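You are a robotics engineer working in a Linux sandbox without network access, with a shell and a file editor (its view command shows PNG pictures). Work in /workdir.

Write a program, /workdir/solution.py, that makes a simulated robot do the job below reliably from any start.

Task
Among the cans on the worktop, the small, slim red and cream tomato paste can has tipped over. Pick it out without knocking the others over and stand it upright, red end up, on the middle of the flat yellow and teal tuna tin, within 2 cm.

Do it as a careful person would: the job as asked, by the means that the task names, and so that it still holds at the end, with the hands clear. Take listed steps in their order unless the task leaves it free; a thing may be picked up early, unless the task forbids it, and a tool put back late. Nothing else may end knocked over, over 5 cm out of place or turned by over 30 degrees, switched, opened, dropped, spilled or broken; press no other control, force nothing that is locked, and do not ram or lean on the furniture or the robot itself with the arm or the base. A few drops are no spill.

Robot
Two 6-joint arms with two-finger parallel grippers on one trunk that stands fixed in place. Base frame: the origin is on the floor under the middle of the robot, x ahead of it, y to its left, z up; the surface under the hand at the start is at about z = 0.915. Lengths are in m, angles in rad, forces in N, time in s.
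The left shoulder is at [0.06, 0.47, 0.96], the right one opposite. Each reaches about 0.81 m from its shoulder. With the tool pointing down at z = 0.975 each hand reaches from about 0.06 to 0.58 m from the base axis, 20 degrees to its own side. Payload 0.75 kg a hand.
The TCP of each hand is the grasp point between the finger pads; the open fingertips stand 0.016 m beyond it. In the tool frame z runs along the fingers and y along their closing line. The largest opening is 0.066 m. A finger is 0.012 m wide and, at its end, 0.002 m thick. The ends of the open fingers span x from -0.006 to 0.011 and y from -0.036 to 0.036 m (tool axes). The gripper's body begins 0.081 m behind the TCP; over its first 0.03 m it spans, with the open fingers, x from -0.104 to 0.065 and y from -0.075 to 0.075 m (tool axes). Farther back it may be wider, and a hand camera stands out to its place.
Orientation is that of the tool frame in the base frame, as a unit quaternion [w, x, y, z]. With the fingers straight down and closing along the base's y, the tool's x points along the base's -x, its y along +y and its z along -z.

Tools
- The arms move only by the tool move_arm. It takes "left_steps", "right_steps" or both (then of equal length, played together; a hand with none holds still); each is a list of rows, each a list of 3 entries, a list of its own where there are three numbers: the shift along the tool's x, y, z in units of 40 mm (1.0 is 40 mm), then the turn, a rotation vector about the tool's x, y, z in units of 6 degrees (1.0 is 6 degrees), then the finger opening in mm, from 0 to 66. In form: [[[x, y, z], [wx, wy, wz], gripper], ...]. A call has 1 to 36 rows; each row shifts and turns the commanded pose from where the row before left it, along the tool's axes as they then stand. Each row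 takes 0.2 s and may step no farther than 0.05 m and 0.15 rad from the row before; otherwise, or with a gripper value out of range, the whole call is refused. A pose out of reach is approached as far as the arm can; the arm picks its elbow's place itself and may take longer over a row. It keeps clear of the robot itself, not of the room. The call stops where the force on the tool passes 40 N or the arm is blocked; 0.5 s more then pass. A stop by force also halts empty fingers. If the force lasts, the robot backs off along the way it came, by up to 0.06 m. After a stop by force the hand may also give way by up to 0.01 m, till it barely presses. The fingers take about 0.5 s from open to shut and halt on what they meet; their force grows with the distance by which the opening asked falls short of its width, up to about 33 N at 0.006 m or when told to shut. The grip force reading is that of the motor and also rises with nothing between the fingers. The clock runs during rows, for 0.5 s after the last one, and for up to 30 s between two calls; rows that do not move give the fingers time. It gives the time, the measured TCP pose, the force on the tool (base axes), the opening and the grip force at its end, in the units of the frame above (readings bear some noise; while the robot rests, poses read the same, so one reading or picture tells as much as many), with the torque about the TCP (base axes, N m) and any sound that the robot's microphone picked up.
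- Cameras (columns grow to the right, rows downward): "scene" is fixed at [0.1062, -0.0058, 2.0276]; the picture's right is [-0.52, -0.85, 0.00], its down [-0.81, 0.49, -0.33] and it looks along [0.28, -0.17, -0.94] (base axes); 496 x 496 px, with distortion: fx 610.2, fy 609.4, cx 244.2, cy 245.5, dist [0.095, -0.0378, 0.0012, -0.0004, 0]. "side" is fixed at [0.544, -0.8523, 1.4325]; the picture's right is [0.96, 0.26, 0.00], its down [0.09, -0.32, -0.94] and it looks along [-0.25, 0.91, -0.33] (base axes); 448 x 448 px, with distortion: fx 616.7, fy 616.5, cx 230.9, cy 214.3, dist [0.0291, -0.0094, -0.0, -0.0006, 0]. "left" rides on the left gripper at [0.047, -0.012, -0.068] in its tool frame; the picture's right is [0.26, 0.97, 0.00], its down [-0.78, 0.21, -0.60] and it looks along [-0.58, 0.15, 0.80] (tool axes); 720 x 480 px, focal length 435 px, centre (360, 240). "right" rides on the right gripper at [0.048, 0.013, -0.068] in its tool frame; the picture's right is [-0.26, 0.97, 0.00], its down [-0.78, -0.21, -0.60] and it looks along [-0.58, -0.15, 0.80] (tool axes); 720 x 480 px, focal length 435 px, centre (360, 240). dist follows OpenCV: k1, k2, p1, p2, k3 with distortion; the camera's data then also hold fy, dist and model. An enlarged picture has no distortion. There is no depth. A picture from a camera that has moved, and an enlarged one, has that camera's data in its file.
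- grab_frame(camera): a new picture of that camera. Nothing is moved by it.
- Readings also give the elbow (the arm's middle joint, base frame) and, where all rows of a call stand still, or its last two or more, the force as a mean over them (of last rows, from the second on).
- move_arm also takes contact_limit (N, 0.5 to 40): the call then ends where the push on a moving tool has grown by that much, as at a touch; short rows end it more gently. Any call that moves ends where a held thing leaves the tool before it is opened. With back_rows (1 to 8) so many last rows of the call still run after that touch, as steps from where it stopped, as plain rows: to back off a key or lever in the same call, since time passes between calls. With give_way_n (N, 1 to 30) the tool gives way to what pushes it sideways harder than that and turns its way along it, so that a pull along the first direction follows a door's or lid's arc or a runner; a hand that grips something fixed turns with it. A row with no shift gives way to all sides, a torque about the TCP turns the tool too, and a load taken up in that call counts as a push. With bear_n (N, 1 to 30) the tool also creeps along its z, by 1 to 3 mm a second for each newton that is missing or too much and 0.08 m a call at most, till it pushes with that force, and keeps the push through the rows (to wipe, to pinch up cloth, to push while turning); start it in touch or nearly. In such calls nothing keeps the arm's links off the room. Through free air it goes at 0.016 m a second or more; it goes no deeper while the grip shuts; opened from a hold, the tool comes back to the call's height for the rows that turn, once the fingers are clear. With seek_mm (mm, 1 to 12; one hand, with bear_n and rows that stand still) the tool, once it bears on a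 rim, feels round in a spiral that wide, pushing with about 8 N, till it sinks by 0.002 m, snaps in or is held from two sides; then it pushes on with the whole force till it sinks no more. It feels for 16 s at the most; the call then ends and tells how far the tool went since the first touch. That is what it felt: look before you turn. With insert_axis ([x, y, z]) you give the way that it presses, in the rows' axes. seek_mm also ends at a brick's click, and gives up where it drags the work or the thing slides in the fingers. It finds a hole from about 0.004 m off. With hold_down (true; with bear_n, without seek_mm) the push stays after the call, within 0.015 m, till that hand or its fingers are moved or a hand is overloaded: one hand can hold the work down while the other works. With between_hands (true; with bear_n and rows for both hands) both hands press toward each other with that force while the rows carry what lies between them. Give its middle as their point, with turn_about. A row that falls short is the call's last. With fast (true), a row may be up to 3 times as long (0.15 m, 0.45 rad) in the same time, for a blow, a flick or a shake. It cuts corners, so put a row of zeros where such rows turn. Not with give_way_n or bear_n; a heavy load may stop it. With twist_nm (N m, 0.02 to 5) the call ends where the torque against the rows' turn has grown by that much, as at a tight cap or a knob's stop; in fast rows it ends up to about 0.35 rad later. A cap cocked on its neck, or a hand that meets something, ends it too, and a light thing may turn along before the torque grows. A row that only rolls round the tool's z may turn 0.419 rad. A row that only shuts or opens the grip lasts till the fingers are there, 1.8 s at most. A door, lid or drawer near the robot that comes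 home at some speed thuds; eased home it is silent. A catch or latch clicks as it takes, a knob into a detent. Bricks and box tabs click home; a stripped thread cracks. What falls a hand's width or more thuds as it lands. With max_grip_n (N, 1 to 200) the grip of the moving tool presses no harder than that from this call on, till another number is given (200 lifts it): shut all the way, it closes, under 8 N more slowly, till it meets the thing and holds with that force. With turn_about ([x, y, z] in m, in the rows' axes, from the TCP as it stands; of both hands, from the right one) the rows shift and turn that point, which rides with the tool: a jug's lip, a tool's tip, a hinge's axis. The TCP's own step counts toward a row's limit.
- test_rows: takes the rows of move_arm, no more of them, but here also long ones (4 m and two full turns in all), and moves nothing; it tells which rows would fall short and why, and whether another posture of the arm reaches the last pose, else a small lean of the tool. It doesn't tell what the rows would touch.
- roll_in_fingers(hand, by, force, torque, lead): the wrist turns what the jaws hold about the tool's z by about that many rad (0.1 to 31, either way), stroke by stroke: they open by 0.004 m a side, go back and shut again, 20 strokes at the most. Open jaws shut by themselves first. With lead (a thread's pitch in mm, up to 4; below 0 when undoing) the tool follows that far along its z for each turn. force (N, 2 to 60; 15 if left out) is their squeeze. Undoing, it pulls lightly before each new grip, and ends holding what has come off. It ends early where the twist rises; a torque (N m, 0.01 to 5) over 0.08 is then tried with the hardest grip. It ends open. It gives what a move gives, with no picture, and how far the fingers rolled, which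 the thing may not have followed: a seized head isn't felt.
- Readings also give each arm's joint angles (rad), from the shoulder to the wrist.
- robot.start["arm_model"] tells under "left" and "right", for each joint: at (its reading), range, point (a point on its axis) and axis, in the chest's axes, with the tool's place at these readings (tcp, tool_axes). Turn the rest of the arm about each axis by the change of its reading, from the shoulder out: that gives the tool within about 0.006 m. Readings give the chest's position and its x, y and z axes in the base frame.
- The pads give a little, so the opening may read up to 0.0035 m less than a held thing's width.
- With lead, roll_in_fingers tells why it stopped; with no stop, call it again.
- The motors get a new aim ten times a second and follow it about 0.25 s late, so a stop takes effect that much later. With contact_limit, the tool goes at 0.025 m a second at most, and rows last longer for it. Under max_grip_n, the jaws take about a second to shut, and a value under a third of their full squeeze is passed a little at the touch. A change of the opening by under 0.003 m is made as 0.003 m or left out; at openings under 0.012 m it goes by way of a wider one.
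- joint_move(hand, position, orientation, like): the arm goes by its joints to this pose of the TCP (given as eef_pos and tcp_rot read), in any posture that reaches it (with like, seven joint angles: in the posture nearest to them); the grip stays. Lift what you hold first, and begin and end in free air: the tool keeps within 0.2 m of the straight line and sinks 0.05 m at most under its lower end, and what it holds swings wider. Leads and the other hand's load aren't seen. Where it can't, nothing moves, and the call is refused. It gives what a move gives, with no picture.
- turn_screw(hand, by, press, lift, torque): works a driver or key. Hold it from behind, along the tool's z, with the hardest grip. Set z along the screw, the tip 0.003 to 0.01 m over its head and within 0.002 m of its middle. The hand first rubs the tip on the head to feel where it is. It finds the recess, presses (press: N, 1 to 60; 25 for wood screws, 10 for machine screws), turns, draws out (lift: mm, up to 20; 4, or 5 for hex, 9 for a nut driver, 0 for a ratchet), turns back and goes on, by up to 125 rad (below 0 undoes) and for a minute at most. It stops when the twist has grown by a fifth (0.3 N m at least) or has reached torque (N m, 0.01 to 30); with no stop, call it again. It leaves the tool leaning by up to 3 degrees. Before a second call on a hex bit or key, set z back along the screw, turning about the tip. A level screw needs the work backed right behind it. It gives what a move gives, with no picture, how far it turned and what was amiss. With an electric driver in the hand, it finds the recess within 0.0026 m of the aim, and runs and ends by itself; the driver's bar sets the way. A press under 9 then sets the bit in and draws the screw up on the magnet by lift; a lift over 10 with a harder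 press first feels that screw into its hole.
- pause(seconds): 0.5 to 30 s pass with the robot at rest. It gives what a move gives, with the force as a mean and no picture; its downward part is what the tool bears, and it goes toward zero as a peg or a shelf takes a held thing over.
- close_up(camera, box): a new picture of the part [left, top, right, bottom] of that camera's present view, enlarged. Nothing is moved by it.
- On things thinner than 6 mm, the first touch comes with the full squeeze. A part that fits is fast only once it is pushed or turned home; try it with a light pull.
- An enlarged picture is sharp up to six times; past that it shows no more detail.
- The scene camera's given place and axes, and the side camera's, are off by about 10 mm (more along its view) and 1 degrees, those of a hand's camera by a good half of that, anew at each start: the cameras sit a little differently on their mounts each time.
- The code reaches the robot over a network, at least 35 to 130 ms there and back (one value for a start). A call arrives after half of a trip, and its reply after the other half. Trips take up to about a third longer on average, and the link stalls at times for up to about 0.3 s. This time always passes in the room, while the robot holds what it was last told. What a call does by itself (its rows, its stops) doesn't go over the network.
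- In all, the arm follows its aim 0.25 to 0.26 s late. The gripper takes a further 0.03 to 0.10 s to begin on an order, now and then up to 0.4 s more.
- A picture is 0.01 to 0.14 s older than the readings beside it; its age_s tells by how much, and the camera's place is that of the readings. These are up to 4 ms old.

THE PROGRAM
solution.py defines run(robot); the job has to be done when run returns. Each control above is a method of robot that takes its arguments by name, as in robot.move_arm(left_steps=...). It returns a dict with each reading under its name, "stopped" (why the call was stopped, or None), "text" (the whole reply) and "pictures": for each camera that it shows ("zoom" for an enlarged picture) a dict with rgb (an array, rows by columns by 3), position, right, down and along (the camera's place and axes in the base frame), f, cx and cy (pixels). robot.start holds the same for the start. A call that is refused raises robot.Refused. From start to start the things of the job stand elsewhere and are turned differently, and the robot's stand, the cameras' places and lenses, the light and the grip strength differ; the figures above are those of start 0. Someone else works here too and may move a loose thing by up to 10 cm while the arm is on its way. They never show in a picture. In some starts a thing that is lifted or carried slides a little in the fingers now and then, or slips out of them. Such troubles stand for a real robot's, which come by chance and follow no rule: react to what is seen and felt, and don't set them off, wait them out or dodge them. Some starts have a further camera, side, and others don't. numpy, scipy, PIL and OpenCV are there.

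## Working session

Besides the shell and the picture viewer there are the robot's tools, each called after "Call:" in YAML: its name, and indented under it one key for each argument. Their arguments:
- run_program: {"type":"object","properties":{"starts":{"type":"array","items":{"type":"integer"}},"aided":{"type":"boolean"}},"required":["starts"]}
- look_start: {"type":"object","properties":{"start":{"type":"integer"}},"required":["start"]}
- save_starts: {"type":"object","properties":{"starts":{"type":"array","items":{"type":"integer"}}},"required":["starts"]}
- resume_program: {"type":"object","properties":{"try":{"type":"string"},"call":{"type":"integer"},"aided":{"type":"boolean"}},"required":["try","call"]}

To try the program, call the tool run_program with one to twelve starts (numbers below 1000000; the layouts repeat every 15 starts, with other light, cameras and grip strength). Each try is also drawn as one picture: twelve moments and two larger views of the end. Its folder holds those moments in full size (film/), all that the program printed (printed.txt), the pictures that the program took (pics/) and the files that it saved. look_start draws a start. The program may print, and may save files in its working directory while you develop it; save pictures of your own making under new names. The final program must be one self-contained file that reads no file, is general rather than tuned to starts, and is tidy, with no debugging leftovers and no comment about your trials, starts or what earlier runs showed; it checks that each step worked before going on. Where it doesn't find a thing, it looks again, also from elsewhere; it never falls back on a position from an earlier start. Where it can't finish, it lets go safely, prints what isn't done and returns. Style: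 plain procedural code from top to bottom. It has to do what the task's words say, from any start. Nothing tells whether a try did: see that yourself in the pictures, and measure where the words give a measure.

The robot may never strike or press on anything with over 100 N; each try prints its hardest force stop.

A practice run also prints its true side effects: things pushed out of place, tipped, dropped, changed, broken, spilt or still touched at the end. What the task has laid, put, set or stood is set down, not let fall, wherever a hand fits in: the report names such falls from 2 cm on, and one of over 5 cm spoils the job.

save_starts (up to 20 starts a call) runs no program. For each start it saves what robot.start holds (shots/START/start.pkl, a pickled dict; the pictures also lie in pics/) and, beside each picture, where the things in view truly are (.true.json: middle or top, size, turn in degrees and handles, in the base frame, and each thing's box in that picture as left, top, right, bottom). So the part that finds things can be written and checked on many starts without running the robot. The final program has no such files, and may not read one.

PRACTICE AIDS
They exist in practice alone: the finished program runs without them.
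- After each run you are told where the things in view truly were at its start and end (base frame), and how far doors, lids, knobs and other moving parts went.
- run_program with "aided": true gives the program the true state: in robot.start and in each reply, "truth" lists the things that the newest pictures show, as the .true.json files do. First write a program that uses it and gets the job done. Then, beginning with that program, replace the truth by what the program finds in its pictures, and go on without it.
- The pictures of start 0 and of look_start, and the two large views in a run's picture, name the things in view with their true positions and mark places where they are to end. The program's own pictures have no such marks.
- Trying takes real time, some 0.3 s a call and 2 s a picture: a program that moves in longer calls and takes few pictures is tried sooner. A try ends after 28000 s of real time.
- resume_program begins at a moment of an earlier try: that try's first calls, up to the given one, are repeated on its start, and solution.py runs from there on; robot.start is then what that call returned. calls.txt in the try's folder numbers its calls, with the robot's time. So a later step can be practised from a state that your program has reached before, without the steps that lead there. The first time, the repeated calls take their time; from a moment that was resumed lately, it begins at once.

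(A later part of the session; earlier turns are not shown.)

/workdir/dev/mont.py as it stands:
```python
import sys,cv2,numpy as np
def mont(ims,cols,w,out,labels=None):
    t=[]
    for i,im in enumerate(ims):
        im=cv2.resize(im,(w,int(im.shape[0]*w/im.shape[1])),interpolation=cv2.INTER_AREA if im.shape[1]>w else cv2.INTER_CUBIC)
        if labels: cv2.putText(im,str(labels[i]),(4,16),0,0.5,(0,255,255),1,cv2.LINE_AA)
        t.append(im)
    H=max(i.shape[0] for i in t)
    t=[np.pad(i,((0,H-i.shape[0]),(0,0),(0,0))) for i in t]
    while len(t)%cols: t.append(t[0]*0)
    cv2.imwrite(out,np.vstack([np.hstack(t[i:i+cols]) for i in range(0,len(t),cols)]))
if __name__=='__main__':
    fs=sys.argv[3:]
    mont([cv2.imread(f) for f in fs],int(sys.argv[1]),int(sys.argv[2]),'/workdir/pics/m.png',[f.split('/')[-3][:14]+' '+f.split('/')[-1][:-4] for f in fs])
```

View /workdir/pics/m.png

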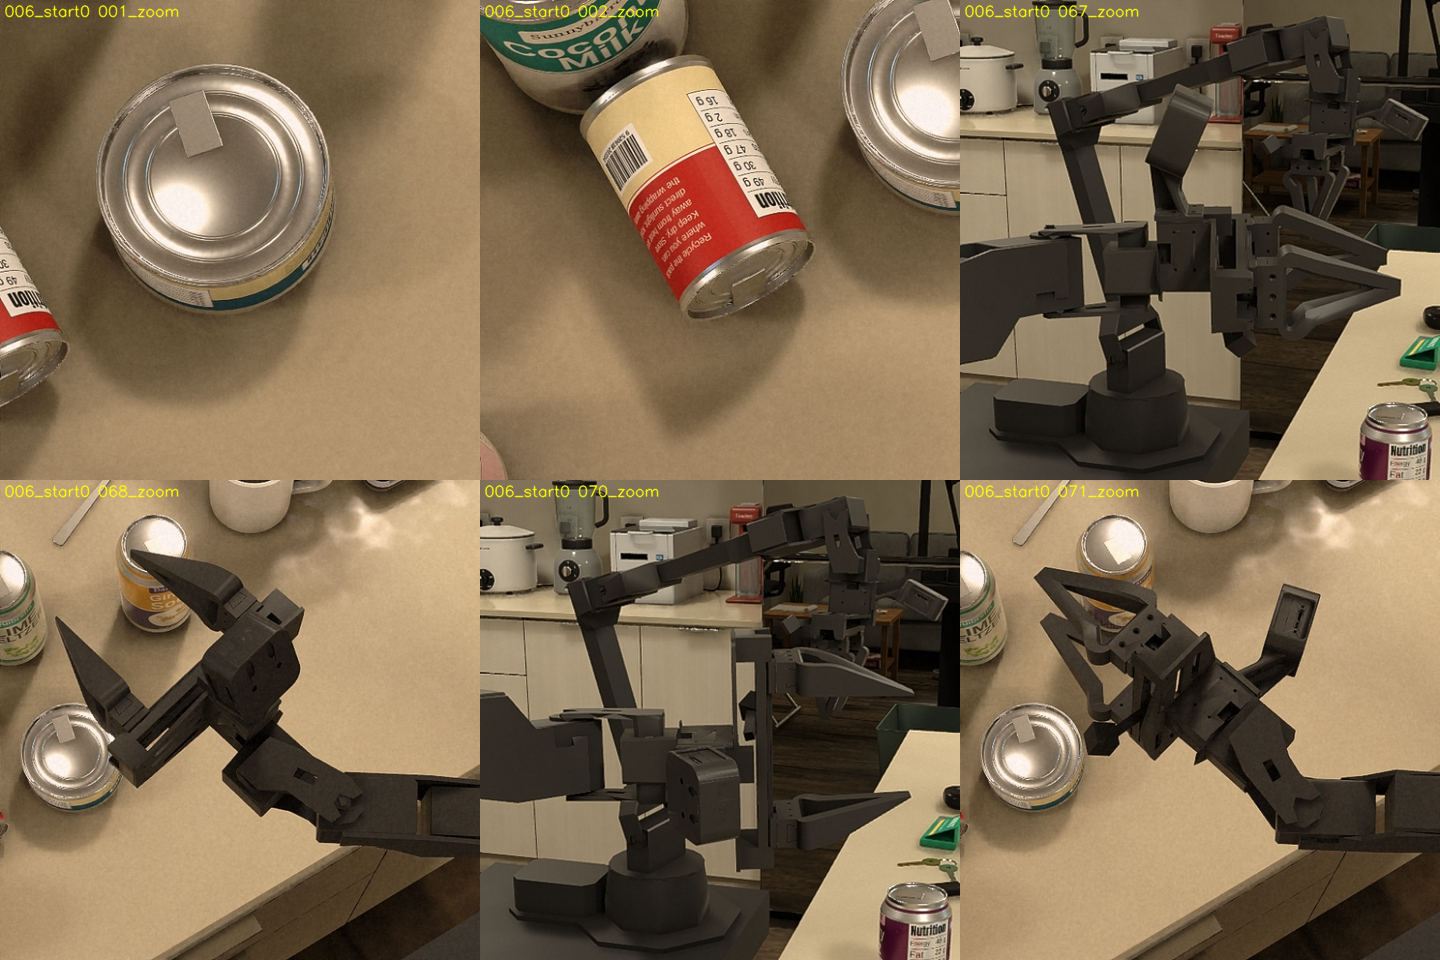

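```bash
mkdir -p /workdir/src && cd /workdir && cat > src/00_head.py <<'EOF'
"""Stand the tipped-over tomato paste can, red end up, on the middle of the tuna tin.

The program repeats one cycle: survey the worktop, plan one pick-and-place that brings the can
nearer to its goal, and carry it out under the eye of the hand camera. As a rule the can is
first stood up on a free spot of the worktop and then lifted onto the tin.
"""
import itertools

import cv2
import numpy as np
from scipy import ndimage
from scipy.optimize import least_squares
from scipy.spatial.transform import Rotation

# ---------------------------------------------------------------- things (m)

TABLE = 0.915
CAN_R, CAN_H = 0.027, 0.085
TIN_R, TIN_H = 0.043, 0.040
TALL = 0.125                    # height taken for everything else on the worktop
UP = np.array([0.0, 0.0, 1.0])

# ---------------------------------------------------------------- robot

HANDS = ("left", "right")
SHOULDER = {"left": np.array([0.06, 0.47, 0.96]), "right": np.array([0.06, -0.47, 0.96])}
MIRROR = {"left": -1.0, "right": 1.0}
UPPER_ARM, UPPER_ARM_BEND = np.hypot(0.06, 0.3), np.arctan2(0.06, 0.3)
FOREARM, WRIST_TO_TCP = 0.3, 0.2
TOOL_AT_ZERO = np.array([[0.0, 0, 1], [0, 1, 0], [-1, 0, 0]])
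# Joint ranges for planning: inside the real ones, and away from a straight elbow or wrist.
JOINT_LOW = np.array([-2.9, -1.7, 0.50, -2.6, 0.40, -2.9])
JOINT_HIGH = np.array([2.9, 1.15, 3.0, 2.6, 2.1, 2.9])
# A joint trails its command by about this much (rad) in the direction in which it moves.
JOINT_LAG = np.array([0.003, 0.015, 0.007, 0.004, 0.003, 0.003])
OPEN, SHUT = 66, 0
# Balls (x, y, z, radius in the tool frame) that cover the open gripper.
GRIPPER_BALLS = np.array(
    [[x, side * y, z, r] for side in (1, -1) for x, y, z, r in (
        (0.0, 0.034, 0.010, 0.007), (0.0, 0.037, -0.012, 0.013), (0.0, 0.040, -0.035, 0.020),
        (0.016, 0.044, -0.062, 0.018), (-0.016, 0.044, -0.062, 0.018),
        (0.016, 0.058, -0.098, 0.022), (-0.016, 0.058, -0.098, 0.022),
        (0.016, 0.020, -0.100, 0.024), (-0.016, 0.020, -0.100, 0.024),
        (0.048, 0.012, -0.080, 0.018), (-0.098, 0.008, -0.120, 0.022), (-0.072, 0.008, -0.142, 0.024))]
    + [[0.0, 0.0, -0.145, 0.040], [0.0, 0.0, -0.200, 0.040]])
FOREARM_RADIUS = 0.035


class Retry(Exception):
    """A step did not work out; the job goes on from a new survey."""


# ---------------------------------------------------------------- geometry and kinematics

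def unit(v):
    return v / np.linalg.norm(v, axis=-1, keepdims=True)


def level(angle):
    """The horizontal unit vector at this angle from the base's x."""
    return np.array([np.cos(angle), np.sin(angle), 0.0])


def turn(axis, angles):
    """Rotation matrices about coordinate axis 0, 1 or 2."""
    return Rotation.from_rotvec(np.outer(angles, np.eye(3)[axis])).as_matrix()


def ring(centre, axis, radius, count):
    """Points of a circle, and their outward directions."""
    u = unit(np.cross(axis, np.eye(3)[np.argmin(np.abs(axis))]))
    angles = np.arange(count) * 2 * np.pi / count
    out = np.outer(np.cos(angles), u) + np.outer(np.sin(angles), np.cross(axis, u))
    return centre + radius * out, out


def forward(hand, joints):
    """TCP places, tool axes and elbow places for rows of six joint angles."""
    q, sign = np.atleast_2d(joints), MIRROR[hand]
    base = turn(2, sign * q[:, 0])
    elbow = SHOULDER[hand] + (base @ turn(1, q[:, 1] + UPPER_ARM_BEND))[:, :, 2] * UPPER_ARM
    fore = base @ turn(1, q[:, 1] + q[:, 2] - np.pi / 2)
    axes = fore @ turn(0, sign * q[:, 3]) @ turn(1, q[:, 4]) @ turn(0, sign * q[:, 5]) @ TOOL_AT_ZERO
    return elbow + fore[:, :, 0] * FOREARM + axes[:, :, 2] * WRIST_TO_TCP, axes, elbow


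def inverse(hand, places, axes):
    """Rows of joint angles for TCP poses; a pose beyond reach gives a nearly straight elbow."""
    places, axes, sign = np.atleast_2d(places), np.reshape(axes, (-1, 3, 3)), MIRROR[hand]
    wrist = places - axes[:, :, 2] * WRIST_TO_TCP - SHOULDER[hand]
    span = np.clip(np.linalg.norm(wrist, axis=1), 0.05, UPPER_ARM + FOREARM - 0.002)
    yaw = np.arctan2(wrist[:, 1], wrist[:, 0])
    lean = (np.arctan2(np.hypot(wrist[:, 0], wrist[:, 1]), wrist[:, 2])
            - np.arccos((UPPER_ARM ** 2 + span ** 2 - FOREARM ** 2) / (2 * UPPER_ARM * span)))
    bend = np.pi - np.arccos((UPPER_ARM ** 2 + FOREARM ** 2 - span ** 2) / (2 * UPPER_ARM * FOREARM))
    m = (turn(2, yaw) @ turn(1, lean + bend - np.pi / 2)).transpose(0, 2, 1) @ axes @ TOOL_AT_ZERO.T
    return np.stack([sign * yaw, lean - UPPER_ARM_BEND, bend + UPPER_ARM_BEND,
                     sign * np.arctan2(m[:, 1, 0], -m[:, 2, 0]), np.arccos(np.clip(m[:, 0, 0], -1, 1)),
                     sign * np.arctan2(m[:, 0, 1], m[:, 0, 2])], axis=1)


def in_range(joints, spare=0.0):
    return bool(np.all(joints > JOINT_LOW - spare) and np.all(joints < JOINT_HIGH + spare))


def swing(start, end, step=0.04):
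    """A path on which all joints turn evenly."""
    return np.linspace(start, end, int(np.abs(end - start).max() / step) + 2)


def line(hand, start, end, step=0.01):
    """A path on which the TCP runs straight while the wrist turns the way its joints allow."""
    ends = forward(hand, [start, end])[0]
    count = int(max(np.linalg.norm(ends[1] - ends[0]) / step, np.abs(end - start).max() / (8 * step))) + 2
    axes = forward(hand, np.linspace(start, end, count))[1]
    return inverse(hand, np.linspace(ends[0], ends[1], count), axes)


def line_through(hand, postures, step=0.01):
    parts = [line(hand, a, b, step)[1:] for a, b in zip(postures, postures[1:])]
    return np.vstack([postures[0]] + parts)


EOF
cat > src/10_move.py <<'EOF'
# ---------------------------------------------------------------- moving

def take_readings(state, reply):
    for hand in HANDS:
        arm = state[hand]
        w, x, y, z = reply[hand + "_tcp_rot"]
        arm["place"] = np.array(reply[hand + "_eef_pos"])
        arm["axes"] = Rotation.from_quat([x, y, z, w]).as_matrix()
        arm["joints"] = inverse(hand, arm["place"], arm["axes"])[0]
        arm["width"] = reply[hand + "_grip_width"]
        arm["force"] = np.array(reply[hand + "_contact_force"])


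def send_rows(robot, state, hand, rows, **options):
    """Play rows; gives the reason why the robot stopped early, or None."""
    for first in range(0, len(rows), 36):
        reply = robot.move_arm(**{hand + "_steps": rows[first:first + 36]}, **options)
        take_readings(state, reply)
        if reply["stopped"]:
            return reply["stopped"]
    return None


def follow(robot, state, hand, path, step=0.015, **options):
    """Run along a joint path that begins at the present posture, leading each joint by its lag."""
    arm = state[hand]
    aims, turned_at = [path[0] + JOINT_LAG * arm["sense"]], path[0].copy()
    for joints in path[1:]:
        moving = np.abs(joints - turned_at) > 0.002
        arm["sense"] = np.where(moving, np.sign(joints - turned_at), arm["sense"])
        turned_at = np.where(moving, joints, turned_at)
        aims.append(joints + JOINT_LAG * arm["sense"])
    places, axes, _ = forward(hand, aims)
    turns = Rotation.from_matrix(axes[:-1].transpose(0, 2, 1) @ axes[1:]).magnitude()
    effort = np.maximum(np.linalg.norm(np.diff(places, axis=0), axis=1) / step, turns / min(0.12, 7 * step))
    done = np.concatenate([[0.0], np.cumsum(effort + 1e-6)])
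    marks = np.linspace(0.0, done[-1], int(done[-1]) + 2)
    places, axes, _ = forward(hand, np.stack([np.interp(marks, done, a) for a in np.transpose(aims)], axis=1))
    shifts = np.einsum("nij,ni->nj", axes[:-1], np.diff(places, axis=0)) / 0.04
    turns = Rotation.from_matrix(axes[:-1].transpose(0, 2, 1) @ axes[1:]).as_rotvec(degrees=True) / 6
    rows = [[shift.tolist(), spin.tolist(), arm["grip"]] for shift, spin in zip(shifts, turns)]
    return send_rows(robot, state, hand, rows, **options)


def go_to(robot, state, hand, place, axes, within=0.002, step=0.012, **options):
    """Move straight to a TCP pose, and correct till the readings agree with it."""
    arm, goal = state[hand], inverse(hand, place, axes)[0]
    if not in_range(goal, spare=0.14):
        raise Retry("a pose is out of reach")
    for _ in range(4):
        stopped = follow(robot, state, hand, line(hand, arm["joints"], goal, 0.004), step, **options)
        if stopped:
            raise Retry(f"the {hand} arm was stopped ({stopped})")
        if np.linalg.norm(arm["place"] - place) < within:
            return
    if np.linalg.norm(arm["place"] - place) > within + 0.006:
        raise Retry(f"the {hand} arm does not get to its aim")


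def set_grip(robot, state, hand, opening):
    state[hand]["grip"] = opening
    send_rows(robot, state, hand, [[[0, 0, 0], [0, 0, 0], opening]] * 3)


EOF
cat > src/30_plan.py <<'EOF'
# ---------------------------------------------------------------- planning

def lookup(grid, points):
    """Values of a worktop map below these points."""
    cells = np.round((points[..., :2] - MAP_LOW) / MAP_CELL).astype(int)
    return grid[np.clip(cells[..., 0], 0, grid.shape[0] - 1), np.clip(cells[..., 1], 0, grid.shape[1] - 1)]


def gaps(world, points):
    """Distances of points from the worktop, from the tin and from the tall things."""
    height = points[..., 2] - TABLE
    beside_tin = np.linalg.norm(points[..., :2] - world["tin"][:2], axis=-1) - TIN_R
    found = [height]
    for beside, above in ((beside_tin, height - TIN_H), (lookup(world["to_tall"], points), height - TALL)):
        outside = np.hypot(np.maximum(beside, 0), np.maximum(above, 0))
        found.append(outside + np.minimum(np.maximum(beside, above), 0))
    return np.stack(found, axis=-1)


def arm_balls(hand, path):
    """Centres (per posture) and radii of the balls that cover gripper and forearm."""
    places, axes, elbows = forward(hand, path)
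    gripper = places[:, None] + GRIPPER_BALLS[:, :3] @ axes.transpose(0, 2, 1)
    share = np.linspace(0, 1, 7)[:-1, None]
    forearm = elbows[:, None] * (1 - share) + gripper[:, -1:] * share
    return np.concatenate([gripper, forearm], axis=1), np.append(GRIPPER_BALLS[:, 3], [FOREARM_RADIUS] * 6)


def arm_clear(world, hand, path, margin):
    """Whether the arm can run along a path and keep this far from everything."""
    path = np.atleast_2d(path)
    if not in_range(path) or np.any(np.abs(np.diff(path, axis=0)) > 0.3):
        return False
    centres, radii = arm_balls(hand, path)
    room = gaps(world, centres) - radii[:, None]
    room[:, np.abs(radii) < 0.015, :2] += 0.6 * margin    # fingertips have to come near what the can rests on
    return bool(np.all(room > [0.6 * margin, 0.7 * margin, margin]))


def load_clear(world, hand, path, held, margin):
    """Whether the held can keeps its distance; it may be near things only where it rests."""
    places, axes, _ = forward(hand, path)
    rims = np.vstack([ring(held["centre"] + along * CAN_H * held["axis"], held["axis"], CAN_R, 12)[0]
                      for along in (-0.5, 0.0, 0.5)])
    room = gaps(world, places[:, None] + rims @ axes.transpose(0, 2, 1)).min(axis=1)
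    needed = np.full_like(room, margin)
    for end in (0, -1):
        travel = np.linalg.norm(places - places[end], axis=1)[:, None]
        needed = np.minimum(needed, room[end] - 0.004 + 0.25 * travel)
    return bool(np.all(room >= needed))


def grasp_pose(can, grasp):
    """The TCP pose for a grasp: the fingers come along 'toward', leaning toward one end of the can."""
    end = grasp["end"] * can["axis"]
    toward = unit(grasp["toward"] - (grasp["toward"] @ end) * end)
    cos, sin = np.cos(grasp["lean"]), np.sin(grasp["lean"])
    x, z = -cos * end - sin * toward, cos * toward - sin * end
    return can["centre"] + 0.008 * end, np.column_stack([x, np.cross(z, x), z])


def standing(can):
    return abs(can["axis"][2]) > 0.8


def headings(hand, centre):
    """Level directions from which a hand may come to a place, the handiest first."""
    outward = np.arctan2(*(centre - SHOULDER[hand])[1::-1])
    return [level(outward + MIRROR[hand] * np.radians(a)) for a in (-35, -50, -20, 35, 0, 20, 50, -70, 70)]


def grasps(can, to_stand):
    """Ways to take the can, the handiest first."""
    hands = sorted(HANDS, key=lambda hand: np.linalg.norm(can["centre"] - SHOULDER[hand]))
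    if standing(can):
        end = np.sign(can["axis"][2])
        ways = [(hand, toward, end, lean) for lean in ((45, 55, 35) if to_stand else (30, 20))
                for hand in hands for toward in headings(hand, can["centre"])]
    else:
        leans = [(1, lean) for lean in (32, 38, 26, 21)]
        if not to_stand:
            leans = [(end, lean) for lean in (0, 15, 30, -15, -30) for end in (1, -1)]
        ways = [(hand, Rotation.from_rotvec(can["axis"] * roll, degrees=True).apply(-UP), end, lean)
                for roll in (0, 10, -10) for end, lean in leans for hand in hands]
    return [dict(hand=hand, toward=toward, end=end, lean=np.radians(lean)) for hand, toward, end, lean in ways]


def way_in(world, can, grasp, margin):
    """How a hand gets to a grasp or away from it: the step back and the posture for a first look."""
    hand = grasp["hand"]
    place, axes = grasp_pose(can, grasp)
    at_can = inverse(hand, place, axes)[0]
    if not arm_clear(world, hand, at_can, margin):
        return None
    for slant in (20, 10, 0):
        back = 0.06 * (np.sin(np.radians(slant)) * axes[:, 0] - np.cos(np.radians(slant)) * axes[:, 2])
        near = inverse(hand, place + back, axes)[0]
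        if not arm_clear(world, hand, line(hand, near, at_can), margin):
            continue
        for pitch, distance in itertools.product((15, 25, 5, -15, -30), (0.15, 0.19)):
            tipped = axes @ turn(1, [-np.radians(pitch)])[0]
            if standing(can):
                tipped = axes @ turn(1, [np.radians(pitch)])[0]
            far = inverse(hand, place + tipped @ np.array([0.30, 0, -0.95]) * distance, tipped)[0]
            if (arm_clear(world, hand, far, margin + 0.02)
                    and arm_clear(world, hand, line(hand, far, near), margin)):
                return dict(at_can=at_can, back=back, near=near, far=far)
    return None


def way_across(world, hand, start, end, held, margin):
    """The lowest way found on which the can is carried between two postures, as a list of postures."""
    places, axes, _ = forward(hand, [start, end])
    inward = unit((SHOULDER[hand] - places[0]) * [1, 1, 0])
    backward = -axes[0][:, 2] * [1, 1, 0]
    onward = (places[1] - places[0]) * [1, 1, 0]
    asides = [0.04 * backward, 0.03 * inward, 0 * UP, 0.1 * backward, 0.06 * inward, 0.3 * onward]
    for rise in (0.025, 0.045, 0.07, 0.10, 0.16):
        height = places[:, 2].max() + rise
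        for aside in asides:
            tops = np.array([places[0] + aside, places[1]])
            tops[:, 2] = height
            postures = [start, *inverse(hand, tops, axes), end]
            if in_range(np.array(postures)):
                path = line_through(hand, postures)
                if arm_clear(world, hand, path, margin) and load_clear(world, hand, path, held, margin):
                    return postures
    return None


def plan_move(world, can, goal, margin, known):
    """A whole pick-and-place from one pose of the can to another, or None."""
    key = (*can["centre"], standing(goal), margin)
    if key not in known:
        found = ((grasp, way_in(world, can, grasp, margin)) for grasp in grasps(can, standing(goal)))
        known[key] = [(grasp, way) for grasp, way in found if way]
    for grasp, entry in known[key]:
        hand = grasp["hand"]
        place, axes = grasp_pose(can, grasp)
        held = dict(centre=(can["centre"] - place) @ axes, axis=can["axis"] @ axes)
        towards = headings(hand, goal["centre"]) if standing(goal) else [-UP]
        if standing(can) and standing(goal):
            towards = sorted([grasp["toward"]] + towards, key=lambda toward: -toward @ grasp["toward"])[:3]
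        for toward in towards:
            release = dict(grasp, toward=toward)
            leave = way_in(world, goal, release, margin)
            across = leave and way_across(world, hand, entry["at_can"], leave["at_can"], held, margin)
            if across:
                return dict(hand=hand, can=can, goal=goal, grasp=grasp, release=release,
                            entry=entry, across=across, leave=leave, held=held)
    return None


def free_spots(world, room):
    """Places on the bare worktop, well away from its edge, the nearest to can and tin first."""
    spots = np.array([[x, y, TABLE] for x in np.arange(0.25, 0.55, 0.025) for y in np.arange(-0.35, 0.35, 0.025)])
    to_tin = np.linalg.norm(spots[:, :2] - world["tin"][:2], axis=1)
    to_can = np.linalg.norm(spots[:, :2] - world["can"]["centre"][:2], axis=1)
    to_edge, to_things = lookup(world["to_edge"], spots), lookup(world["to_things"], spots)
    cost = to_can + 1.3 * to_tin - 1.5 * np.minimum(to_edge, 0.12) - np.minimum(to_things, 0.11)
    good = (to_edge > room + 0.035) & (to_things > room + 0.025) & (to_tin > TIN_R + room + 0.045)
    return spots[good][np.argsort(cost[good])][:40]


def choose_move(world):
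    """The pick-and-place that brings the job forward most, with the widest berth that can be had."""
    can, known = world["can"], {}
    on_tin = dict(centre=world["tin"] + UP * CAN_H / 2, axis=UP, on_tin=True)
    margins = (0.025, 0.018, 0.012)
    if can["axis"][2] > 0.8:
        for margin in margins:
            move = plan_move(world, can, on_tin, margin, known)
            if move:
                return move
    if can["axis"][2] > -0.8:
        for margin in margins:
            for spot in free_spots(world, CAN_R + margin):
                stood = dict(centre=spot + UP * CAN_H / 2, axis=UP, on_tin=False)
                move = plan_move(world, can, stood, margin, known)
                if move and plan_move(world, stood, on_tin, margin, known):
                    return move
    for margin in margins:
        for spot in free_spots(world, CAN_H / 2 + margin):
            for angle in (180, 135, 225):
                laid = dict(centre=spot + UP * CAN_R, axis=level(np.radians(angle)), on_tin=False)
                move = plan_move(world, can, laid, margin, known)
                if move:
                    return move
    return None


EOF
cat > dev/truthworld.py <<'EOF'
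MAP_LOW, MAP_HIGH, MAP_CELL = np.array([0.10, -0.50]), np.array([0.80, 0.50]), 0.002
def truth_world(can,axis,tin,ref):
    X,Y=np.meshgrid(np.arange(MAP_LOW[0],MAP_HIGH[0],MAP_CELL),np.arange(MAP_LOW[1],MAP_HIGH[1],MAP_CELL),indexing='ij')
    obs=[(-0.05,0.144,0.033),(0.11,0.134,0.033),(0.09,0.004,0.037),(0.12,-0.116,0.033),(0.08,-0.246,0.033),(0.121,-0.392,0.05)]
    d=np.min([np.hypot(X-ref[0]-a,Y-ref[1]-b)-r for a,b,r in obs],0)
    return dict(can=dict(centre=np.array(can),axis=np.array(axis,float)),tin=np.array([tin[0],tin[1],TABLE+TIN_H]),to_tall=d,to_things=d,to_edge=X-(ref[0]-0.215))
LAY=[((0.48,0.006),(0.464,-0.099)),((0.43,0.106),(0.341,-0.18)),((0.43,0.056),(0.317,-0.191)),((0.43,0.056),(0.341,-0.05)),((0.48,0.106),(0.46,-0.133)),((0.43,0.106),(0.336,0.053)),((0.43,0.106),(0.344,-0.163)),((0.43,0.056),(0.336,-0.16)),((0.43,0.056),(0.342,-0.087)),((0.48,0.006),(0.391,-0.053)),((0.48,0.056),(0.428,-0.203)),((0.43,0.006),(0.277,-0.079)),((0.48,0.106),(0.436,-0.161)),((0.43,0.106),(0.345,-0.169)),((0.43,0.056),(0.408,-0.243))]
def describe(m):
    if not m: return 'NONE'
    P=forward(m['hand'],m['across'])[0]
    ang=lambda v: int(round(np.degrees(np.arctan2(v[1],v[0])))) if abs(v[2])<0.5 else 'v%.0f'%np.degrees(np.arccos(-v[2]))
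    return f"{m['hand']} lean {np.degrees(m['grasp']['lean']):.0f} end {m['grasp']['end']} from {ang(m['grasp']['toward'])} to {ang(m['release']['toward'])} goal {np.round(m['goal']['centre'],3)} lift {np.round(P[1]-P[0],3)} q {np.round(m['across'][0],1)} {np.round(m['across'][-1],1)}"
EOF
cat > dev/t_plan.py <<'EOF'
import time
for f in ['src/00_head.py','src/10_move.py','src/30_plan.py','dev/truthworld.py']: exec(open('/workdir/'+f).read())
np.set_printoptions(suppress=True,linewidth=200)
for i,(c,t) in enumerate(LAY):
    t0=time.time(); w=truth_world([*c,0.942],[-1,0,0],t,c); m=choose_move(w); print(i,'%.1fs'%(time.time()-t0),describe(m))
    if m:
        w=truth_world(m['goal']['centre'],m['goal']['axis'],t,c); print('      ',describe(choose_move(w)))
EOF
python3 dev/t_plan.py
```

```text
0 0.1s left lean 26 end 1 from v0 to -16 goal [0.425 0.025 0.958] lift [-0.018  0.     0.048] q [ 1.   0.9  0.7 -0.4  1.4 -2.1] [ 1.1  0.4  1.7 -1.5  0.7  1.9]
       right lean 45 end 1.0 from 19 to 19 goal [ 0.464 -0.099  0.998] lift [-0.027 -0.009  0.065] q [ 1.1  0.6  1.2 -0.7  0.8  1.1] [ 0.9  0.3  1.6 -0.6  0.7  0.9]
1 0.1s left lean 32 end 1 from v0 to -22 goal [ 0.4   -0.05   0.958] lift [-0.021  0.     0.048] q [ 1.   0.4  1.6 -0.6  0.9 -1.9] [ 1.2  0.6  1.4 -1.1  0.7  1.5]
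       right lean 45 end 1.0 from 16 to 16 goal [ 0.341 -0.18   0.998] lift [-0.027 -0.008  0.065] q [ 1.1  0.3  1.6 -0.8  0.8  1.3] [ 1.  -0.2  2.1 -0.8  0.7  1.3]
2 0.1s left lean 32 end 1 from v0 to -24 goal [ 0.375 -0.05   0.958] lift [-0.021 -0.     0.049] q [ 1.   0.5  1.3 -0.5  1.  -1.9] [ 1.2  0.5  1.4 -1.2  0.7  1.6]
       right lean 45 end 1.0 from 18 to 18 goal [ 0.317 -0.191  0.998] lift [-0.027 -0.009  0.065] q [ 1.1  0.3  1.7 -0.9  0.7  1.3] [ 1.1 -0.2  2.2 -0.8  0.7  1.3]
3 0.1s left lean 32 end 1 from v0 to -19 goal [0.325 0.1   0.958] lift [-0.021 -0.     0.049] q [ 1.   0.5  1.3 -0.5  1.  -1.9] [ 1.2  0.1  2.1 -1.4  0.7  1.9]
       left lean 45 end 1.0 from -19 to -19 goal [ 0.341 -0.05   0.998] lift [-0.027  0.009  0.065] q [ 1.2  0.1  2.  -0.9  0.7  1.5] [ 1.3  0.5  1.2 -0.7  1.   1.2]
4 0.1s left lean 32 end 1 from v0 to -14 goal [0.45  0.025 0.958] lift [-0.021  0.     0.049] q [ 0.9  0.5  1.4 -0.5  1.  -2. ] [ 1.1  0.5  1.5 -1.2  0.7  1.6]
       right lean 45 end 1.0 from 17 to 17 goal [ 0.46  -0.133  0.998] lift [-0.027 -0.008  0.065] q [ 1.1  0.6  1.1 -0.7  0.9  1.1] [ 0.8  0.2  1.7 -0.7  0.6  1. ]
5 11.9s left lean 32 end 1 from v0 to -5 goal [ 0.425 -0.05   0.958] lift [-0.021  0.021  0.069] q [ 1.   0.4  1.6 -0.6  0.9 -1.9] [ 1.2  0.8  1.  -1.1  1.1  1.5]
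       right lean 45 end 1.0 from 14 to 14 goal [0.336 0.053 0.998] lift [-0.027 -0.007  0.065] q [ 1.   0.4  1.6 -0.8  0.8  1.3] [ 1.3  0.6  1.1 -0.7  1.1  1.3]
6 0.1s left lean 32 end 1 from v0 to -23 goal [ 0.375 -0.025  0.958] lift [-0.021 -0.     0.048] q [ 1.   0.4  1.6 -0.6  0.9 -1.9] [ 1.2  0.5  1.6 -1.2  0.7  1.6]
       right lean 45 end 1.0 from 20 to 20 goal [ 0.344 -0.163  0.998] lift [-0.027 -0.01   0.065] q [ 1.1  0.4  1.6 -0.8  0.8  1.3] [ 1.  -0.1  2.1 -0.8  0.7  1.2]
7 0.1s left lean 32 end 1 from v0 to -23 goal [ 0.375 -0.025  0.958] lift [-0.021 -0.     0.049] q [ 1.   0.5  1.3 -0.5  1.  -1.9] [ 1.2  0.5  1.6 -1.2  0.7  1.6]
       right lean 45 end 1.0 from 20 to 20 goal [ 0.336 -0.16   0.998] lift [-0.027 -0.01   0.065] q [ 1.1  0.4  1.6 -0.8  0.8  1.3] [ 1.1 -0.1  2.1 -0.8  0.7  1.2]
8 0.1s left lean 32 end 1 from v0 to -18 goal [0.375 0.05  0.958] lift [-0.021  0.     0.049] q [ 1.   0.5  1.3 -0.5  1.  -1.9] [ 1.2  0.3  1.8 -1.3  0.7  1.8]
       left lean 45 end 1.0 from -18 to -18 goal [ 0.342 -0.087  0.998] lift [-0.027  0.009  0.065] q [ 1.1  0.3  1.7 -0.9  0.7  1.3] [ 1.3  0.7  0.9 -0.7  1.1  1.1]
9 0.5s left lean 32 end 1 from v10 to -19 goal [0.35  0.075 0.958] lift [-0.021  0.006  0.124] q [ 1.   0.7  1.  -0.4  1.  -2. ] [ 1.2  0.2  2.  -1.4  0.7  1.9]
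       left lean 45 end 1.0 from -19 to -19 goal [ 0.391 -0.053  0.998] lift [-0.027  0.009  0.065] q [ 1.2  0.2  1.9 -0.9  0.7  1.4] [ 1.2  0.6  1.1 -0.7  1.   1.1]
10 0.1s left lean 32 end 1 from v0 to -18 goal [ 0.45  -0.05   0.958] lift [-0.021 -0.     0.049] q [ 0.9  0.6  1.2 -0.5  1.1 -2. ] [ 1.1  0.7  1.2 -1.1  0.8  1.4]
       right lean 45 end 1.0 from 12 to 12 goal [ 0.428 -0.203  0.998] lift [-0.028 -0.006  0.065] q [ 1.   0.4  1.5 -0.8  0.8  1.2] [ 0.8 -0.   2.  -0.7  0.6  1.1]
11 0.1s left lean 32 end 1 from v0 to -4 goal [0.4   0.    0.958] lift [-0.021  0.     0.048] q [ 1.1  0.7  1.1 -0.5  1.2 -1.9] [ 1.2  0.6  1.4 -1.1  1.   1.7]
       left lean 45 end 1.0 from -4 to -4 goal [ 0.277 -0.079  0.998] lift [-0.028  0.002  0.065] q [ 1.2  0.6  1.3 -0.8  1.1  1.4] [ 1.4  0.7  0.8 -0.8  1.4  1.4]
12 0.1s left lean 32 end 1 from v0 to -15 goal [0.45  0.    0.958] lift [-0.021 -0.     0.048] q [ 0.9  0.5  1.4 -0.5  1.  -2. ] [ 1.1  0.5  1.4 -1.2  0.7  1.6]
       right lean 45 end 1.0 from 15 to 15 goal [ 0.436 -0.161  0.998] lift [-0.027 -0.007  0.065] q [ 1.   0.6  1.3 -0.7  0.8  1.1] [ 0.8  0.1  1.9 -0.7  0.6  1. ]
13 0.1s left lean 32 end 1 from v0 to -23 goal [ 0.375 -0.025  0.958] lift [-0.021 -0.     0.048] q [ 1.   0.4  1.6 -0.6  0.9 -1.9] [ 1.2  0.5  1.6 -1.2  0.7  1.6]
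       right lean 45 end 1.0 from 20 to 20 goal [ 0.345 -0.169  0.998] lift [-0.027 -0.01   0.065] q [ 1.1  0.4  1.6 -0.8  0.8  1.3] [ 1.  -0.1  2.1 -0.8  0.7  1.2]
14 0.1s left lean 32 end 1 from v0 to -24 goal [ 0.4   -0.1    0.958] lift [-0.021 -0.     0.049] q [ 1.   0.5  1.3 -0.5  1.  -1.9] [ 1.2  0.7  1.1 -1.   0.8  1.4]
       right lean 45 end 1.0 from 12 to 12 goal [ 0.408 -0.243  0.998] lift [-0.028 -0.006  0.065] q [ 1.   0.2  1.8 -0.9  0.7  1.4] [ 0.8 -0.2  2.1 -0.7  0.6  1. ]
```

```bash
cd /workdir && cat > dev/ex3.py <<'EOF'
import pickle
np.set_printoptions(precision=4,suppress=True,linewidth=200)
LOG=[]; OUT=[]
def say(*a): OUT.append(' '.join(str(x) for x in a))
def zoom(robot,cam,P,half):
    pic=robot.start['pictures'][cam]
    d=np.array(P)-pic['position']; z=d@pic['along']
    u=pic['cx']+pic['f']*d@pic['right']/z; v=pic['cy']+pic['f']*d@pic['down']/z
    n=pic['rgb'].shape[0]
    w=min(pic['f']*half/z,n/2)
    u=np.clip(u,w,n-w); v=np.clip(v,w,n-w)
    return robot.close_up(camera=cam,box=[int(u-w),int(v-w),int(u+w),int(v+w)])
def run(robot):
    try: run2(robot)
    except Retry as e: print('retry',e)
    finally:
        pickle.dump(LOG,open('log.pkl','wb')); open('out.txt','w').write('\n'.join(OUT))
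def run2(robot):
    s=robot.start
    state={h:dict(sense=np.zeros(6),grip=OPEN) for h in HANDS}; take_readings(state,s)
    home={h:state[h]['joints'].copy() for h in HANDS}
    T={t['name']:t for t in s['truth']}
    ref=T['tomato paste can']['centre']
    def rec(tag,r,h=None):
        T.update({t['name']:t for t in r['truth']})
        LOG.append(dict(tag=tag,pic=list(r['pictures'].values())[0],truth=dict(T),hand=h,arm=dict(state[h]) if h else None))
        say(tag,T['tomato paste can']['centre'],T['tomato paste can']['tilt'],T['tuna can']['centre'],*([state[h]['place'],state[h]['width'],state[h]['force']] if h else []))
    for stage in range(3):
        rec(f'{stage}survey',zoom(robot,'scene',[0.42,-0.03,0.94],0.40))
        rec(f'{stage}ztin',zoom(robot,'scene',T['tuna can']['centre'],0.10))
        c=T['tomato paste can']
        if stage==2: break
        rec(f'{stage}zcan',zoom(robot,'scene',c['centre'],0.10))
        if stage==1 and c['tilt']>10: break
        world=truth_world(c['centre'],[-1,0,0] if stage==0 else [0,0,1],T['tuna can']['centre'],ref)
        m=choose_move(world); say(describe(m)); h=m['hand']; arm=state[h]
        path=swing(arm['joints'],m['entry']['far']); say('transit clear',arm_clear(world,h,path,0.04))
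        follow(robot,state,h,path,0.03)
        rec(f'{stage}far',robot.grab_frame(camera=h),h)
        if np.linalg.norm(np.array(T['tomato paste can']['centre'])-c['centre'])>0.005: say('MOVED'); break
        place,axes=grasp_pose(m['can'],m['grasp'])
        go_to(robot,state,h,place+m['entry']['back'],axes); say('err',arm['place']-place-m['entry']['back'])
        rec(f'{stage}near',robot.grab_frame(camera=h),h)
        go_to(robot,state,h,place,axes); say('err',arm['place']-place)
        rec(f'{stage}at',robot.grab_frame(camera=h),h)
        set_grip(robot,state,h,SHUT)
        rec(f'{stage}shut',robot.grab_frame(camera=h),h)
        st=follow(robot,state,h,line_through(h,[arm['joints']]+m['across'][1:3],0.005)); say('carry',st,arm['place']-forward(h,m['across'][2])[0][0])
        rec(f'{stage}over',robot.grab_frame(camera=h),h)
        rec(f'{stage}zover',zoom(robot,'scene',m['goal']['centre'],0.10))
        if st: break
        place,axes=grasp_pose(m['goal'],m['release'])
        go_to(robot,state,h,place+UP*0.015,axes); say('err',arm['place']-place-UP*0.015)
        q=arm['joints']; z0=arm['place'][2]
        for k in range(1,9):
            q2=inverse(h,place+UP*(0.015-0.004*k),axes)[0]
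            follow(robot,state,h,line(h,q,q2)); q=q2
            say('  down',k,(arm['place']-place)*1000,arm['force'])
            if z0-0.004*k<arm['place'][2]-0.008: break
        rec(f'{stage}down',robot.grab_frame(camera=h),h)
        set_grip(robot,state,h,OPEN)
        rec(f'{stage}open',robot.grab_frame(camera=h),h)
        follow(robot,state,h,line(h,arm['joints'],m['leave']['near'],0.004))
        rec(f'{stage}left',robot.grab_frame(camera=h),h)
        follow(robot,state,h,line(h,arm['joints'],m['leave']['far']))
        rec(f'{stage}leftfar',robot.grab_frame(camera=h),h)
        path=swing(arm['joints'],home[h]); say('transit clear',arm_clear(world,h,path,0.04))
        follow(robot,state,h,path,0.03)
EOF
cat src/00_head.py src/10_move.py src/30_plan.py dev/truthworld.py dev/ex3.py > solution.py
```

```text
(no output)
```

Call:
run_program:
  starts: [1]
  aided: true

```text
start 1: the program ran to its end; ended at 52 s after 48 calls; force stops 0; side effects: none; picture: runs/007_start1/film.png
truly, at the start (base frame, m): tomato paste can middle [0.43, 0.106, 0.942], turned -90.0 degrees; tuna can middle [0.341, -0.18, 0.935], turned -73.0 degrees; buckle middle [0.375, 0.555, 0.92], turned -60.0 degrees; cherry fizz can middle [0.38, 0.25, 0.976], turned -90.0 degrees; steel key middle [0.378, 0.632, 0.916], turned to -0.0 degrees (shut -70.0, open 70.0); brass key middle [0.342, 0.654, 0.916], turned to -0.0 degrees (shut -70.0, open 70.0); phone middle [0.5, 0.42, 0.92], turned -12.0 degrees; house keys middle [0.37, 0.66, 0.916], turned -100.0 degrees; mild coffee pod middle [0.538, -0.464, 0.939], turned -102.0 degrees; decaf coffee pod middle [0.536, -0.52, 0.939], turned -96.0 degrees; dark coffee pod middle [0.539, -0.408,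 0.939], turned -73.0 degrees; coffee pod tray middle [0.54, -0.47, 0.926], turned -90.0 degrees; gum pack flap middle [0.361, 0.747, 0.939], turned to -0.0 degrees (shut 0.0, open 150.0); blue mug middle [0.539, -0.663, 0.961], turned 110.0 degrees; iced tea can middle [0.54, 0.24, 0.976], turned -90.0 degrees; white mug middle [0.551, -0.286, 0.961], turned -120.0 degrees
truly, at the end (base frame, m): tomato paste can middle [0.44, -0.043, 0.942], turned 106.0 degrees; tuna can middle [0.341, -0.18, 0.935], turned -73.0 degrees; ginger soda can middle [0.51, -0.14, 0.976], turned -90.0 degrees; lime seltzer can middle [0.55, -0.01, 0.976], turned -90.0 degrees; white mug middle [0.551, -0.286, 0.961], turned -120.0 degrees; coconut milk can middle [0.52, 0.11, 0.97], turned -90.0 degrees; cherry fizz can middle [0.38, 0.25, 0.976], turned -90.0 degrees; teaspoon middle [0.639, -0.147, 0.918], turned -65.0 degrees; phone middle [0.5, 0.42, 0.92], turned -12.0 degrees; gum pack flap middle [0.361, 0.747, 0.939], turned to -0.0 degrees (shut 0.0, open 150.0); dark coffee pod middle [0.539, -0.408, 0.939], turned -73.0 degrees; gum pack middle [0.361, 0.765, 0.932], turned -98.0 degrees; iced tea can middle [0.54, 0.24, 0.976], turned -90.0 degrees; mild coffee pod middle [0.538, -0.464, 0.939], turned -102.0 degrees; color swatch case middle [0.628, 0.415, 0.918], turned -98.0 degrees; lanyard middle [0.521, 0.726, 0.92]
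truly, parts that move: steel key turns from -70 (shut) to 70 (open) degrees: -0 at the start, -0 to -0 on the way, -0 at the end; brass key turns from -70 (shut) to 70 (open) degrees: -0 at the start, -0 to -0 on the way, -0 at the end; gum pack flap turns from 0 (shut) to 150 (open) degrees: -0 at the start, -0 to -0 on the way, -0 at the end; coffee maker lid turns from 0 (shut) to 85 (open) degrees: -0 at the start, -0 to -0 on the way, -0 at the end; bar middle drawer slides from 0 (shut) to 210 (open) mm: 0 at the start, 0 to 0 on the way, 0 at the end
```

```bash
cd /workdir; d=$(ls -d runs/* | tail -1); cat $d/out.txt
```

```text
0survey [0.43, 0.106, 0.942] 90 [0.341, -0.18, 0.935]
0ztin [0.43, 0.106, 0.942] 90 [0.341, -0.18, 0.935]
0zcan [0.43, 0.106, 0.942] 90 [0.341, -0.18, 0.935]
left lean 32 end 1 from v0 to -22 goal [ 0.4   -0.05   0.958] lift [-0.021  0.     0.048] q [ 1.   0.4  1.6 -0.6  0.9 -1.9] [ 1.2  0.6  1.4 -1.1  0.7  1.5]
transit clear True
0far [0.43, 0.106, 0.942] 90 [0.341, -0.18, 0.935] [0.4239 0.1058 1.0838] 0.066 [-13.8  17.1  -9.8]
err [-0.0003 -0.0002  0.0015]
0near [0.43, 0.106, 0.942] 90 [0.341, -0.18, 0.935] [0.4092 0.1058 1.0022] 0.066 [-7.8 13.3 -5.3]
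err [ 0.0006  0.0005 -0.001 ]
0at [0.43, 0.106, 0.942] 90 [0.341, -0.18, 0.935] [0.4226 0.1065 0.941 ] 0.066 [ 4.8 -7.3 -3.6]
0shut [0.429, 0.11, 0.942] 90 [0.341, -0.18, 0.935] [0.4224 0.1058 0.9418] 0.0526 [ 1.1 -1.1 -0.8]
carry None [ 0.0002  0.0004 -0.0011]
0over [0.401, -0.042, 0.979] 3 [0.341, -0.18, 0.935] [ 0.4002 -0.0496  0.9894] 0.0526 [-6.2 17.6 -1.4]
0zover [0.401, -0.042, 0.979] 3 [0.341, -0.18, 0.935]
err [ 0.0006 -0.0011  0.0015]
  down 1 [-0.1  0.4 10.5] [ 0.1 -3.8  3.8]
  down 2 [0.2 0.5 7.3] [ 0.4 -4.5  4.4]
  down 3 [0.5 0.4 3.9] [-0.9 -4.1  5. ]
  down 4 [ 0.9 -0.2  3.9] [-1.2 -4.2  6.6]
  down 5 [ 1.2 -0.4  3.8] [-0.6 -3.9  8.3]
  down 6 [ 1.7 -0.8  3.5] [-0.9 -4.6 10.2]
0down [0.403, -0.043, 0.959] 2 [0.341, -0.18, 0.935] [ 0.4017 -0.0508  0.969 ] 0.0526 [-0.9 -4.6 10.2]
0open [0.402, -0.043, 0.957] 0 [0.341, -0.18, 0.935] [ 0.4016 -0.051   0.9693] 0.0656 [-0.4  3.8  0.4]
0left [0.402, -0.043, 0.957] 0 [0.341, -0.18, 0.935] [ 0.3445 -0.0285  0.9669] 0.0656 [  6.2 -16.5  -3.9]
0leftfar [0.402, -0.043, 0.957] 0 [0.341, -0.18, 0.935] [ 0.2784 -0.0005  1.0396] 0.0656 [ 0.7  2.  -9.5]
transit clear False
1survey [0.402, -0.043, 0.957] 0 [0.341, -0.18, 0.935]
1ztin [0.402, -0.043, 0.957] 0 [0.341, -0.18, 0.935]
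1zcan [0.402, -0.043, 0.957] 0 [0.341, -0.18, 0.935]
right lean 45 end 1.0 from 16 to 16 goal [ 0.341 -0.18   0.998] lift [-0.027 -0.008  0.065] q [ 1.1  0.4  1.6 -0.8  0.8  1.3] [ 1.  -0.2  2.1 -0.8  0.7  1.3]
transit clear True
1far [0.402, -0.043, 0.957] 0 [0.341, -0.18, 0.935] [ 0.2972 -0.0744  1.0572] 0.066 [ -5.2 -13.7  -3.8]
err [-0.0005  0.0016  0.0007]
1near [0.402, -0.043, 0.957] 0 [0.341, -0.18, 0.935] [ 0.3493 -0.0567  0.9911] 0.066 [0.4 2.9 6.1]
err [-0.0003 -0.0003  0.0001]
1at [0.402, -0.043, 0.957] 0 [0.341, -0.18, 0.935] [ 0.4017 -0.0433  0.9651] 0.066 [ -9.  -13.2   0.2]
1shut [0.402, -0.041, 0.958] 0 [0.341, -0.18, 0.935] [ 0.4026 -0.0421  0.965 ] 0.0527 [ -7.9 -15.    0.3]
carry stopped in row 11 (right hand): the held thing left the tool; the commanded pose is now the measured one [ 0.02    0.0768 -0.0014]
1over [0.44, -0.043, 0.942] 90 [0.341, -0.18, 0.935] [ 0.361  -0.1032  1.0291] 0.0 [-2.2 -6.2 -3.2]
1zover [0.44, -0.043, 0.942] 90 [0.341, -0.18, 0.935]
```

```bash
cd /workdir && cat > dev/showlog.py <<'EOF'
import sys,pickle; sys.path.insert(0,'/workdir/dev')
from mont import mont
L=pickle.load(open(sys.argv[1]+'/log.pkl','rb'))
tags=sys.argv[4:]
S=[e for e in L if e['tag'] in tags]
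mont([e['pic']['rgb'][:,:,::-1].copy() for e in S],int(sys.argv[2]),int(sys.argv[3]),'/workdir/pics/m.png',[e['tag'] for e in S])
EOF
python3 dev/showlog.py runs/007_start1 4 420 0far 0near 0at 0shut 0over 0left 0leftfar 1far 1near 1at 1shut 1over 0zover 1zcan 1zover 1survey
```

```text
(no output)
```

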